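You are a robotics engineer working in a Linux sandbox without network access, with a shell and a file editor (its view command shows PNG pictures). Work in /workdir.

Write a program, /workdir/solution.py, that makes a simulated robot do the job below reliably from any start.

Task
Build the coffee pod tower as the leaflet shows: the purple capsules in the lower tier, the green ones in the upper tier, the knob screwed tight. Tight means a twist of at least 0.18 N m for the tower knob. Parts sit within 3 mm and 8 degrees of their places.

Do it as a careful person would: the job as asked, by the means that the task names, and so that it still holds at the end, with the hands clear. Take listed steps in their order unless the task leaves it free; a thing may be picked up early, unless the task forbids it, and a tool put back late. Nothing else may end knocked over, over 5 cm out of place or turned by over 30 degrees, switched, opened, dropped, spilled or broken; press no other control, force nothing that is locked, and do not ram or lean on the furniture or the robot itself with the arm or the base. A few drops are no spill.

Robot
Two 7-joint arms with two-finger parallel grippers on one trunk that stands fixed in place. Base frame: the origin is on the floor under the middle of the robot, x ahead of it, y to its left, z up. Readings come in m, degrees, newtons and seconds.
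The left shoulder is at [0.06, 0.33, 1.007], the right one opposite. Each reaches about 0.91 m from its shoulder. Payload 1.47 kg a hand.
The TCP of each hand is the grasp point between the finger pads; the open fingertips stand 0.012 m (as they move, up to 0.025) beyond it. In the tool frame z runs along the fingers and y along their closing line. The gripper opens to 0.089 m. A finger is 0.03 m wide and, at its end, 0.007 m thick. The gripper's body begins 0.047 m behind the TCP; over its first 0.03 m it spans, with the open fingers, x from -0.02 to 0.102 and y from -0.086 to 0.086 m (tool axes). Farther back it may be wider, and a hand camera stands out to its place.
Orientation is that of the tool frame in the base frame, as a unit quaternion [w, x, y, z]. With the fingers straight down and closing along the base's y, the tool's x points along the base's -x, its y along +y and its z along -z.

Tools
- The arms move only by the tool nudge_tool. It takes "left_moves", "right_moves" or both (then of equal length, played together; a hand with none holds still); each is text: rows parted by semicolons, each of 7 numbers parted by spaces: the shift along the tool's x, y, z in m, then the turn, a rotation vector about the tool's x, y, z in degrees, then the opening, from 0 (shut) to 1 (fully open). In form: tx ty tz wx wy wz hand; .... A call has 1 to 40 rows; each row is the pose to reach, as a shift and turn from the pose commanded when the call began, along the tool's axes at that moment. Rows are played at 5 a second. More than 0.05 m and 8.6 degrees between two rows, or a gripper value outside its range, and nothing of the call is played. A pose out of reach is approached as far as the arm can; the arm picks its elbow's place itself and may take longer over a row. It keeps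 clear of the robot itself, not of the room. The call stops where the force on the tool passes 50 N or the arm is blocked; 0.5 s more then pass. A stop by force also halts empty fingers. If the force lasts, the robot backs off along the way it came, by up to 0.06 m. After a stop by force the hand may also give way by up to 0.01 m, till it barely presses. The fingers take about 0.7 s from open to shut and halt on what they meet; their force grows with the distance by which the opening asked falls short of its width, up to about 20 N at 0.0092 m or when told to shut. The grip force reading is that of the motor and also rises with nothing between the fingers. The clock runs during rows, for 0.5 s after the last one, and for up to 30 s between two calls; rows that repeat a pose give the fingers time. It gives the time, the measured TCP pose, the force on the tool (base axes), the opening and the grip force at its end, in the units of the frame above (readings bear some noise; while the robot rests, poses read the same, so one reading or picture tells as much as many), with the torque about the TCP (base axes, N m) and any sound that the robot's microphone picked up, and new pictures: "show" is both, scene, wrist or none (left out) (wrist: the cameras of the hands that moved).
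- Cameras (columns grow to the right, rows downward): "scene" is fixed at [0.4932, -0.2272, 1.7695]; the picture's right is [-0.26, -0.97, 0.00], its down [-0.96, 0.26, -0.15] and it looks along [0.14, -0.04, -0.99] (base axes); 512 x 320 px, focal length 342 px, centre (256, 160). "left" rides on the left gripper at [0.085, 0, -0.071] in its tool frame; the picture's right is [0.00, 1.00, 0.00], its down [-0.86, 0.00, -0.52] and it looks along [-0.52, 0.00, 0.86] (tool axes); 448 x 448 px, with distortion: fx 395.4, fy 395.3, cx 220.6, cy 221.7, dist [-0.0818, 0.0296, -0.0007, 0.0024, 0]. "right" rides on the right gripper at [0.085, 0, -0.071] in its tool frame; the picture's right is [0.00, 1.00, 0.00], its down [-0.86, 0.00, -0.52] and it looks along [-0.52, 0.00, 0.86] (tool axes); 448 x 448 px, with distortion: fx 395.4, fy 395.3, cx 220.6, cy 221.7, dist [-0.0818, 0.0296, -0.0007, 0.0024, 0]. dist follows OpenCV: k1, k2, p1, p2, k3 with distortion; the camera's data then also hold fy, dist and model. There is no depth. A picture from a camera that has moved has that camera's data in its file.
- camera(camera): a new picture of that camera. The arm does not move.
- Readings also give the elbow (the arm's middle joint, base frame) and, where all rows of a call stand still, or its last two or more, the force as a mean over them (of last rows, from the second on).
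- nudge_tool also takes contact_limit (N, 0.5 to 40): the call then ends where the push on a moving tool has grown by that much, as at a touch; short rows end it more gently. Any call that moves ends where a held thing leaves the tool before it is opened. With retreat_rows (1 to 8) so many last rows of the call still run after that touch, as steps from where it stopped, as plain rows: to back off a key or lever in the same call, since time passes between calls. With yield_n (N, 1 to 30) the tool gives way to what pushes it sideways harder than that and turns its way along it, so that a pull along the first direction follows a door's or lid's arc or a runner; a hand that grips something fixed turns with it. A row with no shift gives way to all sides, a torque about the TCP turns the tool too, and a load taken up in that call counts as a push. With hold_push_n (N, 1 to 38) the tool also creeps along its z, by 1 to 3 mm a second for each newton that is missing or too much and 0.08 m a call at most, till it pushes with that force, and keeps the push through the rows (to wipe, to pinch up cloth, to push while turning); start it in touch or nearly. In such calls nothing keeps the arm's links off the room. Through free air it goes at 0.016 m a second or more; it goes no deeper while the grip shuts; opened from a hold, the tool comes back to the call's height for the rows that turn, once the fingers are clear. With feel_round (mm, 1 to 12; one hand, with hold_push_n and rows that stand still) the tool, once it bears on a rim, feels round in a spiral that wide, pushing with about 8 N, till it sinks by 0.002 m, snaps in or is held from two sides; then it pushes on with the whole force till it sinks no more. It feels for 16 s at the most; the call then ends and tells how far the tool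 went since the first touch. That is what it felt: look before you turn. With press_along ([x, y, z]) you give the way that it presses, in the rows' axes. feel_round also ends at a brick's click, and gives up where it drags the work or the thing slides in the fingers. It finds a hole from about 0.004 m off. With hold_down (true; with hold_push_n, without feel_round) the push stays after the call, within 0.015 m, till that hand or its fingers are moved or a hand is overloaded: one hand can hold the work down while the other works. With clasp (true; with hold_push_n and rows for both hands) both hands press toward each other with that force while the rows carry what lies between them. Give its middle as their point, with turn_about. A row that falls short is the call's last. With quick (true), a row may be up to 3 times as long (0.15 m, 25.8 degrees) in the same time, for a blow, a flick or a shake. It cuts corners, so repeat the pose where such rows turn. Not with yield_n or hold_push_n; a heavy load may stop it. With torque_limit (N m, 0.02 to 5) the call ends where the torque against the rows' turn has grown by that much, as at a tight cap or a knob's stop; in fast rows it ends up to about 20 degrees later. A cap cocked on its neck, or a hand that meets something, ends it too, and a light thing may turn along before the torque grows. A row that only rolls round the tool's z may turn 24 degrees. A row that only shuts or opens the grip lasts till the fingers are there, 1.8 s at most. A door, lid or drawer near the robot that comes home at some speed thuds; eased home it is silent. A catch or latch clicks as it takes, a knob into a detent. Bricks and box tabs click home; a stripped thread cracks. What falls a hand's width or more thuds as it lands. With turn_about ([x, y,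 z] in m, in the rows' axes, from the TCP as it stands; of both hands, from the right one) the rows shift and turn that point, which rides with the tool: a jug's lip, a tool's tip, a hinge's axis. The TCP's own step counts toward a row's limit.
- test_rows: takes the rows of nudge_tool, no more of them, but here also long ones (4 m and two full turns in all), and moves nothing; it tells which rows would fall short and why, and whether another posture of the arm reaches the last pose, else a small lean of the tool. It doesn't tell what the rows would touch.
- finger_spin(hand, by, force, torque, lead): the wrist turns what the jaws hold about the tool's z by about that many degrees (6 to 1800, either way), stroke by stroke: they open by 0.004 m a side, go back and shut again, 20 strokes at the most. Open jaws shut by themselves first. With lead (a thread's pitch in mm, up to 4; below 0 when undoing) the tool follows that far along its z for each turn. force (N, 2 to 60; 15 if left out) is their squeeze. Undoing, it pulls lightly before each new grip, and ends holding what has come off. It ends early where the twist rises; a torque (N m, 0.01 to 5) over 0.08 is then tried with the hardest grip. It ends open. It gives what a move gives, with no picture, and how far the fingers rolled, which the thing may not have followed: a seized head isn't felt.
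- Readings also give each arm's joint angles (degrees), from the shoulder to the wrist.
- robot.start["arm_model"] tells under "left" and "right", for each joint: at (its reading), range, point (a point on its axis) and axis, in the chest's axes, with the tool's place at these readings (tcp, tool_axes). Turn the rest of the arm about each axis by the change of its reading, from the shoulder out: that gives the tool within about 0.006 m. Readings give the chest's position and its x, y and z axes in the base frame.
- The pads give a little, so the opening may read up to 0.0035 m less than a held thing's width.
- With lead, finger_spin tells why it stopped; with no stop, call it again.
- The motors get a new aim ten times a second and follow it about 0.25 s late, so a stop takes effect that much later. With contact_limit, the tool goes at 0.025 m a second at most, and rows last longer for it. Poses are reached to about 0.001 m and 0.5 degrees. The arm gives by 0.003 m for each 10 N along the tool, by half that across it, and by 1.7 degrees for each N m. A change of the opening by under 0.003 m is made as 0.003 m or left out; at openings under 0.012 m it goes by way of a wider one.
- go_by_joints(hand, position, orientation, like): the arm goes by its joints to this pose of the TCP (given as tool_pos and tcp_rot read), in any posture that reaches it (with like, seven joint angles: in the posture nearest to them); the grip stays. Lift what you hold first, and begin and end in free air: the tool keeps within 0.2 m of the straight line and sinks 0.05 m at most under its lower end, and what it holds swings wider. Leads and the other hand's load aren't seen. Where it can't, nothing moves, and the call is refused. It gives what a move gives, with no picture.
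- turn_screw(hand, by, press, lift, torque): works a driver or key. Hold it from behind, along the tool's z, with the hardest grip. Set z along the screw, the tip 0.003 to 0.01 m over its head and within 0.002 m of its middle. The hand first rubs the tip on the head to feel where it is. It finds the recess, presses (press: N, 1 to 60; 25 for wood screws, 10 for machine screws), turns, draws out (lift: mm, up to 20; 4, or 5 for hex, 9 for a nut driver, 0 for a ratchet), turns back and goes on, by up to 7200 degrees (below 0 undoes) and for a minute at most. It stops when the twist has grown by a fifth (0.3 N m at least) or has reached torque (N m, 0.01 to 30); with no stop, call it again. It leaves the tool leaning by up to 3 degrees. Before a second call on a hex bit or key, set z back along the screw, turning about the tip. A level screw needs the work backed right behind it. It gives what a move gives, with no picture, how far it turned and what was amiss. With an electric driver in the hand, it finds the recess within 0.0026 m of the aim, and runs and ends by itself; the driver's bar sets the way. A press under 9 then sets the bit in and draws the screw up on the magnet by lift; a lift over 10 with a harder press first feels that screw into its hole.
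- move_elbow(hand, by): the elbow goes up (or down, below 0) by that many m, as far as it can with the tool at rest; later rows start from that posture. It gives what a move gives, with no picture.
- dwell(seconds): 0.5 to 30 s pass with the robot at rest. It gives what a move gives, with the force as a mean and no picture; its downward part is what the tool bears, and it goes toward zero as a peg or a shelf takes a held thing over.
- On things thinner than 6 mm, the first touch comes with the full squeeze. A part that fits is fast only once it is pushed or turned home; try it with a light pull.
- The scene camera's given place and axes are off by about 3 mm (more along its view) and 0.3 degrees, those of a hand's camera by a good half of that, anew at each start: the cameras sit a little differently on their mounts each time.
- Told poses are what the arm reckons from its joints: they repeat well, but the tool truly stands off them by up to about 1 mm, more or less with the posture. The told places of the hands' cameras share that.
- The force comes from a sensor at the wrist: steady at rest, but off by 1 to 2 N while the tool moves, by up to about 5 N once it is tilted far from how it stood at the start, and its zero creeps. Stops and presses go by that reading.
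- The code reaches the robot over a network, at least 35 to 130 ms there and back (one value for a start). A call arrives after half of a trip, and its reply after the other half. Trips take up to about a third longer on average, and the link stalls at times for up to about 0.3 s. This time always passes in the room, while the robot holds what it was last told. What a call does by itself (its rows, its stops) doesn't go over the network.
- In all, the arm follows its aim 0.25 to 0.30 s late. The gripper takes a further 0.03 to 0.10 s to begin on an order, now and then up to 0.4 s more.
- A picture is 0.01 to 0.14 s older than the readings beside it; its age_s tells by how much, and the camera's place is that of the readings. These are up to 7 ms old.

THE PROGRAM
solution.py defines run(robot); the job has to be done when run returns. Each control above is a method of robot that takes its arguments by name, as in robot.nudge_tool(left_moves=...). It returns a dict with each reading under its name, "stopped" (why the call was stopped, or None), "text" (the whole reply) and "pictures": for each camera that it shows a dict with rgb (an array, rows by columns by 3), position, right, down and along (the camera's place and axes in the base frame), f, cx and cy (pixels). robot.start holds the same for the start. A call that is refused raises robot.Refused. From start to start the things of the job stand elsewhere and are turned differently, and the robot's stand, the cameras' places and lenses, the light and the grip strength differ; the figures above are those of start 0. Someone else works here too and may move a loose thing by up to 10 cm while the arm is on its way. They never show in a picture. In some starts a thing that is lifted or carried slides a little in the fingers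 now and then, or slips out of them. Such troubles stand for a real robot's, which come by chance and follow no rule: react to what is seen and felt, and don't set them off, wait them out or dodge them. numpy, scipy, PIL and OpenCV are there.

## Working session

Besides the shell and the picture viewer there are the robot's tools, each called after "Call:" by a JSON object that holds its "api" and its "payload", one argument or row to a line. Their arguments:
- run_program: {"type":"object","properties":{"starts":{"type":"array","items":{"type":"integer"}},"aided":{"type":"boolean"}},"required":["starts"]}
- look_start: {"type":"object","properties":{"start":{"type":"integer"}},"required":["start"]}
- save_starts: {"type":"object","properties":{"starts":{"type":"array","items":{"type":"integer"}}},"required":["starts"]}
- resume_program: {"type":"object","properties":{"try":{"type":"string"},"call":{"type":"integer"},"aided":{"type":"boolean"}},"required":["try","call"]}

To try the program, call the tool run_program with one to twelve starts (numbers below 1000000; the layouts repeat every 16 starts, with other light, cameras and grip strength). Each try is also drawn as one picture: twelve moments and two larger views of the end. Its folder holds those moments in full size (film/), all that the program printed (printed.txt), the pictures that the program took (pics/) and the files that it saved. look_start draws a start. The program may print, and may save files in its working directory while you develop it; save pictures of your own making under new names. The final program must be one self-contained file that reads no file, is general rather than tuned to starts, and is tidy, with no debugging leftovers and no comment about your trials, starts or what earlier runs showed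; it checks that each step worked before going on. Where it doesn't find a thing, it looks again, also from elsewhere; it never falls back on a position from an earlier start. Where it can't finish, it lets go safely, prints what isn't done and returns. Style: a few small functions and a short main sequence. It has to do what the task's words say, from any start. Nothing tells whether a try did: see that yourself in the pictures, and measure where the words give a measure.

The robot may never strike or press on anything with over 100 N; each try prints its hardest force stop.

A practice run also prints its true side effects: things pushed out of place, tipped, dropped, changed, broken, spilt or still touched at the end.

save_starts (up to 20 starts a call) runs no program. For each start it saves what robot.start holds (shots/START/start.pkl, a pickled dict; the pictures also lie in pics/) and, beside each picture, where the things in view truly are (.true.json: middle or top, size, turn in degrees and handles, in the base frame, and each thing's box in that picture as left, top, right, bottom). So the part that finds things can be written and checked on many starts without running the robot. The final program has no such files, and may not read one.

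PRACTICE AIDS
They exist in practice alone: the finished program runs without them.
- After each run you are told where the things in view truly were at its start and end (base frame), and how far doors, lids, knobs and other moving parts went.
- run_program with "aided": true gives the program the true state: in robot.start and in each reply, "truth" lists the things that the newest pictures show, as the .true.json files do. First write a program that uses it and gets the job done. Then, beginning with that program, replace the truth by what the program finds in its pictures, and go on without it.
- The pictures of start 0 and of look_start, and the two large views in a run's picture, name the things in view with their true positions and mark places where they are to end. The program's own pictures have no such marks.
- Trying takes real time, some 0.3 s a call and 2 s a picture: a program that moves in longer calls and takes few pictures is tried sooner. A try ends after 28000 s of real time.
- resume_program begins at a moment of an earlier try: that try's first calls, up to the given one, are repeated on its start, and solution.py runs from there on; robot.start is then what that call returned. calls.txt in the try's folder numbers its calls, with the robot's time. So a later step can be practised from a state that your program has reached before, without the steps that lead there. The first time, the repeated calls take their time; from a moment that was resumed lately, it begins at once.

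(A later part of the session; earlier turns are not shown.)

```bash
cd /workdir && sed -n 830,1250p solution.py
```

```text
        views.append(View(arm))
    return views


def look_round(arm, scene, base, z):
    away = base.pose[:2, 3] - arm.shoulder[:2]
    place = arm.shoulder[:2] + unit(away) * min(np.linalg.norm(away), REACH)
    return look_from(arm, scene, np.array([(*place, z, heading(away) + turn, 0) for turn in (-100, -35, 30, 95)]))


def find_base(arm, scene, views):
    """Measures the base and its post from all round, and with them the camera's place on the hand."""
    places = [place for _, place in candidates(views, BASE)[:3]] + [base.pose for base in scene.tower.values()]
    if not places:
        raise Failed("the base is not to be seen")
    arm.mount, sliding = np.eye(4), (0.01, 0.01, 0, 0, 0, 0)
    base = max((settle(views, BASE, place) for place in places), key=lambda thing: thing.support)
    base, = fit(views, [base], base.pose, sliding, mount_spread=MOUNT_SPREAD)
    close = look_round(arm, scene, base, 0.89)
    base, = fit(views + close, [base], base.pose, sliding, mount_spread=MOUNT_SPREAD)
    turns = changes(yaw=range(0, 90, 15))
    base, = search(close, [base], base.pose, turns, (0.001, 0.001, 0, 0, 0, 10), reaches=(3, 3, 2, 2))
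    base, = fit(views + close, [base], base.pose, (0.01, 0.01, 0, 0, 0, 5), (3, 3, 2, 2), MOUNT_SPREAD)
    if min(fit([view], [base], base.pose, (0,) * 6, (3,))[0].support for view in close) < 0.3:
        raise Failed("the base is not where it was seen")
    post, = fit(close, [Thing(POST, base.pose)], base.pose, (0.001, 0.001, 0.002, 1, 1, 10), (3,) * 8)
    scene.tower = {0: Thing(BASE, frame(base.pose[:3, 3], heading(post.pose[:3, 0]) * UP))}


def see_tower(views, tower, starts=NUDGED):
    """The tower's parts where the views show them, should it have slid or turned."""
    spread = (0.005, 0.005, 0, 0, 0, 2 if len(tower) > 1 else 0)
    rough = search(views, tower.values(), tower[0].pose, starts, spread, 0.68, reaches=FAR[:5])
    parts = fit(views, rough, rough[0].pose, spread, FAR[5:])
    if rough[0].support < 0.58:
        raise Failed("the tower is no longer where it was")
    return dict(zip(tower, parts))


def review(arm, scene):
    """Looks whether the parts on the top tier, and the next part, sit in their places; one stuck above counts as loose."""
    views = look_round(arm, scene, scene.tower[0], TRAVEL + 0.02)
    scene.tower, scene.loose = see_tower(views, scene.tower, PUSHED), []
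    top = UPPER_TIER if UPPER_TIER in scene.tower else 1
    for number in [number for number in scene.tower if number > top] + scene.missing[:1]:
        kind, seat = PLAN[number][0], scene.seats(number)[0]
        starts = changes(z=np.r_[0, -0.007, -0.004, np.arange(0.006, 0.87 - seat[2, 3], 0.007)])
        part, = search(views, [Thing(kind, seat)], seat, starts, (0.003, 0.003, 0.003, 0, 0, 3), 0.65)
        scene.tower.pop(number, None)
        if part.support > 0.55 and distance(part.pose, seat) < 0.004 and part.pose[2, 3] < seat[2, 3] + 0.004:
            scene.tower[number] = Thing(kind, part.pose if kind is KNOB else seat)
        elif part.support > 0.55:
            scene.loose.append(part)


def survey(arm, scene, attempt):
    """Looks over the whole table, from other places at each attempt."""
    views = look_from(arm, scene, VIEWPOINTS + ELSEWHERE[attempt % len(ELSEWHERE)])
    if len(scene.tower) < 2:
        scene.front, scene.wall = find_table(views)
        find_base(arm, scene, views)
    if attempt:
        review(arm, scene)
    scene.take_stock(views)


def see_again(arm, scene, part):
    """Looks closely at a part before it is taken; tells whether it rests the way it was thought to."""
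    views, kind, before = [View(arm)], part.kind, part.pose
    for thing in scene.things:
        in_front = (thing.pose - part.middle)[:2, 3] @ (views[0].camera - part.middle)[:2, 3] > 0
        if thing is not part and in_front and distance(thing.pose, part.middle) < 0.15:
            views[0].hidden += thing.solids
    pivot = frame(part.middle[:3, 3], heading(before[:3, 2]) * UP)
    starts = changes((0, -0.01, 0.01), (0, -0.01, 0.01), yaw=(0, -20, 20) if part.lies else kind.guesses)
    seen, = search(views, [part], pivot, starts, (0.01, 0.01, 0.001 * part.lies, 0, 5 * part.lies, 20), 0.8, reaches=FAR)
    if seen.support < 0.6:
        place = frame((*moved(before, UP * kind.heart)[0, :2], TABLE))
        seen = max(seen, settle(views, kind, place, FAR), key=lambda thing: thing.support)
    if seen.support < 0.45:
        raise Failed(f"the {kind.name} is no longer where it was")
    part.pose = seen.pose
    return abs(seen.pose[2, 2] - before[2, 2]) < 0.5


def see_in_hand(arm):
    """Looks how the held part sits in the fingers."""
    view, kind, hold = View(arm), arm.held.kind, arm.held.pose
    pivot = arm.tool @ frame(hold[:3, 3] + hold[:3, 2] * kind.hold, (0, np.degrees(np.arctan2(hold[0, 2], hold[2, 2])), 0))
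    starts = changes(x=(0, -0.007, 0.007), z=(0, -0.007, 0.007), pitch=(0, -15, 15))
    seen, = search([view], [Thing(kind, arm.tool @ hold)], pivot, starts, (0.004, 0.0007, 0.004, 0, 5, 4), 0.55)
    change = np.linalg.inv(pivot) @ seen.pose @ np.linalg.inv(view.tool @ hold) @ pivot
    if seen.support < 0.35:
        raise Failed(f"the {kind.name} sits askew in the fingers")
    arm.held.pose, view.hidden = np.linalg.inv(arm.tool) @ seen.pose, seen.solids
    return view


def check_seated(arm, scene, number, seat):
    """Looks whether the part sits in its place, and counts it to the tower."""
    view = View(arm)
    tower = see_tower([view], {**scene.tower, number: Thing(PLAN[number][0], seat)})
    part = tower[number]
    seen, = fit([view], [part], part.pose, (0.003, 0.003, 0, 0, 0, 4))
    if seen.support < 0.35 or distance(seen.pose, part.pose) > 0.0035:
        raise Failed(f"the {part.kind.name} does not sit in its place")
    part.pose[:3, :3], scene.tower = seen.pose[:3, :3], tower


# ---------------------------------------------------------------- handling

def lower(arm, z, limit=3):
    """Goes straight down to a height, or to a touch, and tells how far it stays above that height."""
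    if arm.hand[2] > z + 0.0001:
        arm.play(steps(arm.hand, [above(arm.hand, z)], max(0.004, (arm.hand[2] - z) / 39)), contact_limit=limit)
    return arm.hand[2] - z


def squeeze(arm, part, way):
    width, by_its_rim = span(part, way), part.kind.solids is CAPSULE and part.pose[2, 2] > -0.7
    arm.grip(0.012 if way is PINCHING else width - (0.006 if by_its_rim else 0.012))
    if not arm.grips or arm.width > width + 0.011:
        raise Failed(f"the fingers missed the {part.kind.name}")


def check_grip(arm):
    if not arm.grips:
        raise Failed(f"the {arm.held.kind.name} has left the fingers")


def pick(arm, scene, part, way, goals):
    """Takes the part so that it can go to one of the goals; tells whether that plan stood up to a close look."""
    width, before = span(part, way), frame()
    for _ in range(6):
        grasp = choose_grasp(arm, scene, part, way, goals)
        if grasp is None:
            return False
        arm.opening = width + CLEARANCE
        if (abs(grasp - arm.hand) > (0.008, 0.008, 1, 6, 6)).any():
            travel(arm, scene, above(grasp))
        arm.move(grasp + 0.05 * RISE)
        if distance(part.pose, before) < 0.004:
            break
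        before = part.pose
        if not see_again(arm, scene, part):
            return False
    else:
        raise Failed(f"the {part.kind.name} cannot be made out")
    if lower(arm, grasp[2]) > 0.003 and lower(arm, grasp[2]) > 0.003:
        raise Failed(f"the hand met something on its way to the {part.kind.name}")
    squeeze(arm, part, way)
    scene.loose.remove(part)
    arm.held, arm.grasp = Thing(part.kind, np.linalg.inv(tool_frame(grasp)) @ part.pose), grasp
    return True


def hand_at(arm, goal):
    """The hand pose that has the held part at the goal."""
    return hands_for(arm, goal @ np.linalg.inv(arm.held.pose))


def bring(arm, scene, goals, z=TRAVEL):
    """Carries the held part over the best of the goals, at least as high as z, and gives that one's index."""
    index = choose_goal(arm, scene, goals)
    travel(arm, scene, above(hand_at(arm, goals[index]), z))
    check_grip(arm)
    return index


def approach(arm, scene, goal):
    """Brings the held part to just over what lies under the goal; gives the hand's height at the goal."""
    hand = hand_at(arm, goal)
    beneath = look_up(grown(scene.heights(), arm.held.kind.radius), goal[:3, 3])
    clear = hand + RISE * (max(beneath - goal[2, 3], 0) + 0.012)
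    arm.move(above(hand, max(arm.hand[2], clear[2])))
    arm.move(clear, stride=0.005, contact_limit=5)
    return hand[2]


def let_go(arm):
    arm.held = None
    if arm.grips:
        arm.grip(arm.width + CLEARANCE)
    if arm.hand[2] < TRAVEL - 0.01:
        arm.play([arm.hand + 0.035 * RISE])
    arm.move(above(arm.hand, max(arm.hand[2], TRAVEL)))


def put_down(arm, scene, part, goals):
    part.pose = goals[bring(arm, scene, goals, TABLE)]
    if part.stands:
        see_in_hand(arm)
    lower(arm, approach(arm, scene, part.pose) - 0.002, 1.5)
    check_grip(arm)
    let_go(arm)
    scene.loose.append(part)


def slide(arm, scene, part, shifts):
    """Takes the held part straight along the best of the shifts, just off the table, and leaves it there."""
    shift = shifts[choose_goal(arm, scene, shifts @ part.pose)]
    part.pose, hand = shift @ part.pose, arm.hand + (*shift[:3, 3], 0, 0)
    arm.play([arm.hand + 0.005 * RISE])
    arm.move(hand + 0.005 * RISE, stride=0.005, contact_limit=5)
    lower(arm, hand[2] - 0.001)
    let_go(arm)
    scene.loose.append(part)


def insert(arm, z, tolerance, turns):
    """Lowers the held part into its seat, feeling for the way in at these turns; tells whether it got there."""
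    yaw, gap = arm.hand[3], lower(arm, z - 0.001)
    for turn in turns:
        if gap < tolerance or not arm.grips:
            break
        if turn:
            arm.play(steps(arm.hand, [np.array([*arm.hand[:3] + 0.003 * UP, yaw + turn, arm.hand[4]])]))
        arm.roll([0] * 5, hold_push_n=4, feel_round=2, press_along=(-arm.tool[2, :3]).tolist())
        gap = lower(arm, z - 0.001)
    check_grip(arm)
    return -0.005 < gap < tolerance


def park(arm, scene):
    """Puts back what the hand holds and takes it out of the way."""
    if arm.held and arm.grips:
        travel(arm, scene, above(arm.grasp))
        lower(arm, arm.grasp[2], 4)
    let_go(arm)
    travel(arm, scene, np.array([0.40, 0.42 if arm.side == "left" else -0.26, 1.08, 0, 0]))


# ---------------------------------------------------------------- getting parts ready

def way_to_use(part):
    if not part.stands:
        return TIPPING if part.lies else FLIPPING
    return PLUMB if part.kind is KNOB else FROM_ABOVE


def ways_to_shift(part):
    return (ACROSS, ENDWISE) if part.lies else (FROM_ABOVE,)


def shift_aside(arms, scene, part):
    """Moves a part to an easy place or at least draws it into more room, with either arm; tells whether it can."""
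    teams, shifts = (arms[:1], arms), scene.ways_out(part)
    for users, way in [*product(teams, ways_to_shift(part)), *product(teams, [PINCHING])]:
        arm = users[-1]
        goals = shifts @ part.pose if way is PINCHING else easy_goals(users, scene, part, part.pose, way_to_use(part))
        if choose_grasp(arm, scene, part, way, goals) is not None:
            for idle in users[:-1]:
                park(idle, scene)
            if pick(arm, scene, part, way, goals):
                slide(arm, scene, part, shifts) if way is PINCHING else put_down(arm, scene, part, goals)
            for helper in users[1:]:
                park(helper, scene)
            return True
    return False


def free(arms, scene, part):
    """Moves a part that is hard to take, or else one of its neighbours."""
    near = sorted(scene.loose, key=lambda other: distance(other.middle, part.middle))
    if not any(shift_aside(arms, scene, other) for other in near if distance(other.middle, part.middle) < 0.1):
        raise Failed(f"neither hand can take the {part.kind.name}")


def shift_base(arm, scene, shift):
    """Moves the bare base by its post."""
    base = scene.tower.pop(0)
    scene.loose.append(base)
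    if not pick(arm, scene, base, SQUARE, shift @ base.pose):
        raise Failed("the hand cannot take the base")
    slide(arm, scene, base, shift)


def make_room(arms, scene):
    """Moves away the parts that the finished tower would hem in."""
    future = scene.finished()
    future.loose = []
    for part in [part for part in scene.loose if part.kind is not TIER]:
        merits = (rate(arms[0], future, grasps(arms[0], part, way), span(part, way)).max() for way in ways_to_shift(part))
        if distance(part.pose, scene.tower[0].pose) < 0.18 and max(merits) < 0.25:
            shift_aside(arms, scene, part)


def tipped_goals(arm, scene, part):
    """Where a fallen part may be put next: from its side on its foot, from its head on its side."""
    if part.lies:
        upright = Thing(part.kind, frame(TABLE * UP))
        return easy_goals([arm], scene, part, upright.pose, way_to_use(upright))
    goals = free_goals([arm], scene, part, frame(TABLE * UP) @ part.kind.on_side)
    return (goals[:, None] @ YAWS[::3]).reshape(-1, 4, 4)


def fetch(arms, scene, part, seats):
    """Takes the part so that it can go to a seat; first stands it up, if need be."""
    for _ in range(7):
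        arm, way = arms[0], way_to_use(part)
        goals = seats if part.stands else tipped_goals(arm, scene, part)
        if choose_grasp(arm, scene, part, way, goals) is None:
            free(arms, scene, part)
        elif pick(arm, scene, part, way, goals):
            if part.stands:
                return
            put_down(arm, scene, part, goals)
    raise Failed(f"the {part.kind.name} cannot be taken upright")


def add_part(arms, scene, number):
    arm, kind = arms[0], PLAN[number][0]
    if number == UPPER_TIER:
        make_room(arms, scene)
    parts = [part for part in scene.loose if part.kind is kind]
    if not parts:
        raise Failed(f"no {kind.name} is to be seen")
    part = min(parts, key=lambda part: (not part.stands, distance(part.pose, scene.tower[0].pose)))
    fetch(arms, scene, part, scene.seats(number))
    index = bring(arm, scene, scene.seats(number))
    scene.tower = see_tower([see_in_hand(arm)], scene.tower)
    seat = scene.seats(number)[index]
    if kind is KNOB:
        start_thread(arm, scene, seat)
    elif not insert(arm, approach(arm, scene, seat), 0.010, (0, 0, 5, -5)):
        raise Failed(f"the {kind.name} does not go into its place")
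    let_go(arm)
    check_seated(arm, scene, number, seat)


# ---------------------------------------------------------------- the knob

TIGHT = 0.18


def start_thread(arm, scene, seat):
    """Sets the held knob on the stud and turns it till a light pull no longer lifts it."""
    seat = seat @ frame(turn=(heading(seat[:3, 3] - arm.shoulder) + 60 - hand_at(arm, seat)[3]) * UP)
    travel(arm, scene, above(hand_at(arm, seat)))
    for _ in range(2):
        z, idle = approach(arm, scene, seat), arm.push
        insert(arm, z, 0.0025, (0,))
        arm.roll([0, 0, *range(12, 157, 12)], hold_push_n=3, yield_n=1)
        for _ in range(12):
            arm.roll([0, 0], -0.001)
            if arm.push < idle - 2:
                return
        check_grip(arm)
    raise Failed("the knob does not catch the thread")


def stroke(arm, start, knob, turns, limit, **options):
    """Turns the knob, bearing down so that the tower stays, and rolls back open; gives the twist that it met."""
    idle = arm.twist
    squeeze(arm, knob, PLUMB)
    stopped = arm.roll([0, 0, *turns], hold_push_n=3, torque_limit=limit, **options)
    twist = limit if "torque" in (stopped or "") else arm.twist - idle
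    arm.grip(KNOB.width + CLEARANCE)
    arm.roll(np.linspace(0, arm.hand[3] - start[3], 12), arm.hand[2] - start[2])
    return twist


def screw_tight(arm, scene):
    """Runs the knob down in long strokes; wherever it resists, a slow stroke follows to tighten it."""
    knob, axis = scene.tower[LAST], scene.tower[UPPER_TIER].pose[:3, 3]
    start = np.array([*axis + 0.087 * UP, heading(axis - arm.shoulder) + 110, 0])
    arm.opening = KNOB.width + CLEARANCE
    travel(arm, scene, above(start))
    arm.move(above(start))
    if lower(arm, start[2]) > 0.003:
        raise Failed("the hand met something on its way to the knob")
    for _ in range(16):
        resists = stroke(arm, start, knob, range(24, 241, 24), 0.08, yield_n=1) >= 0.08
        if resists and stroke(arm, start, knob, range(2, 41, 2), 1.75 * TIGHT) > 1.2 * TIGHT:
            return let_go(arm)
    raise Failed("the knob does not get tight")


# ---------------------------------------------------------------- the job

ATTEMPTS = 10


def build(arms, scene, attempt):
    """Goes on with the tower from how things stand now."""
    if attempt:
        park(arms[0], scene)
    park(arms[1], scene)
    survey(arms[0], scene, attempt)
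    if len(scene.tower) == 1 and (site := scene.site(arms[0])) is not None:
        shift_base(arms[0], scene, site)
        survey(arms[0], scene, attempt)
    for number in scene.missing:
        add_part(arms, scene, number)
    screw_tight(arms[0], scene)
    review(arms[0], scene)
    if scene.missing:
        raise Failed("not all parts have stayed in their places")
    if scene.tower[LAST].pose[2, 3] > scene.tower[UPPER_TIER].pose[2, 3] + TIER.height + 0.003:
        raise Failed("the knob is not down on the upper tier")


def run(robot):
    arms, scene = (Arm(robot, "right"), Arm(robot, "left")), Scene()
    for attempt in range(ATTEMPTS):
        try:
            build(arms, scene, attempt)
            print("The tower is built and its knob is tight.")
            break
        except (Failed, robot.Refused) as failure:
            print(f"Held up: {failure}.")
    else:
        undone = [f"placing part {number} ({PLAN[number][0].name})" for number in scene.missing] + ["tightening the knob"]
        print(f"Not done: {', '.join(undone)}.")
    for arm in arms:
        try:
            park(arm, scene)
        except (Failed, robot.Refused):
            arm.grip(arm.width + CLEARANCE)
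```

```bash
cd /workdir && rm -rf src_038 && cp -r src src_038 && cp solution.py final_038.py
```

```text
(no output)
```

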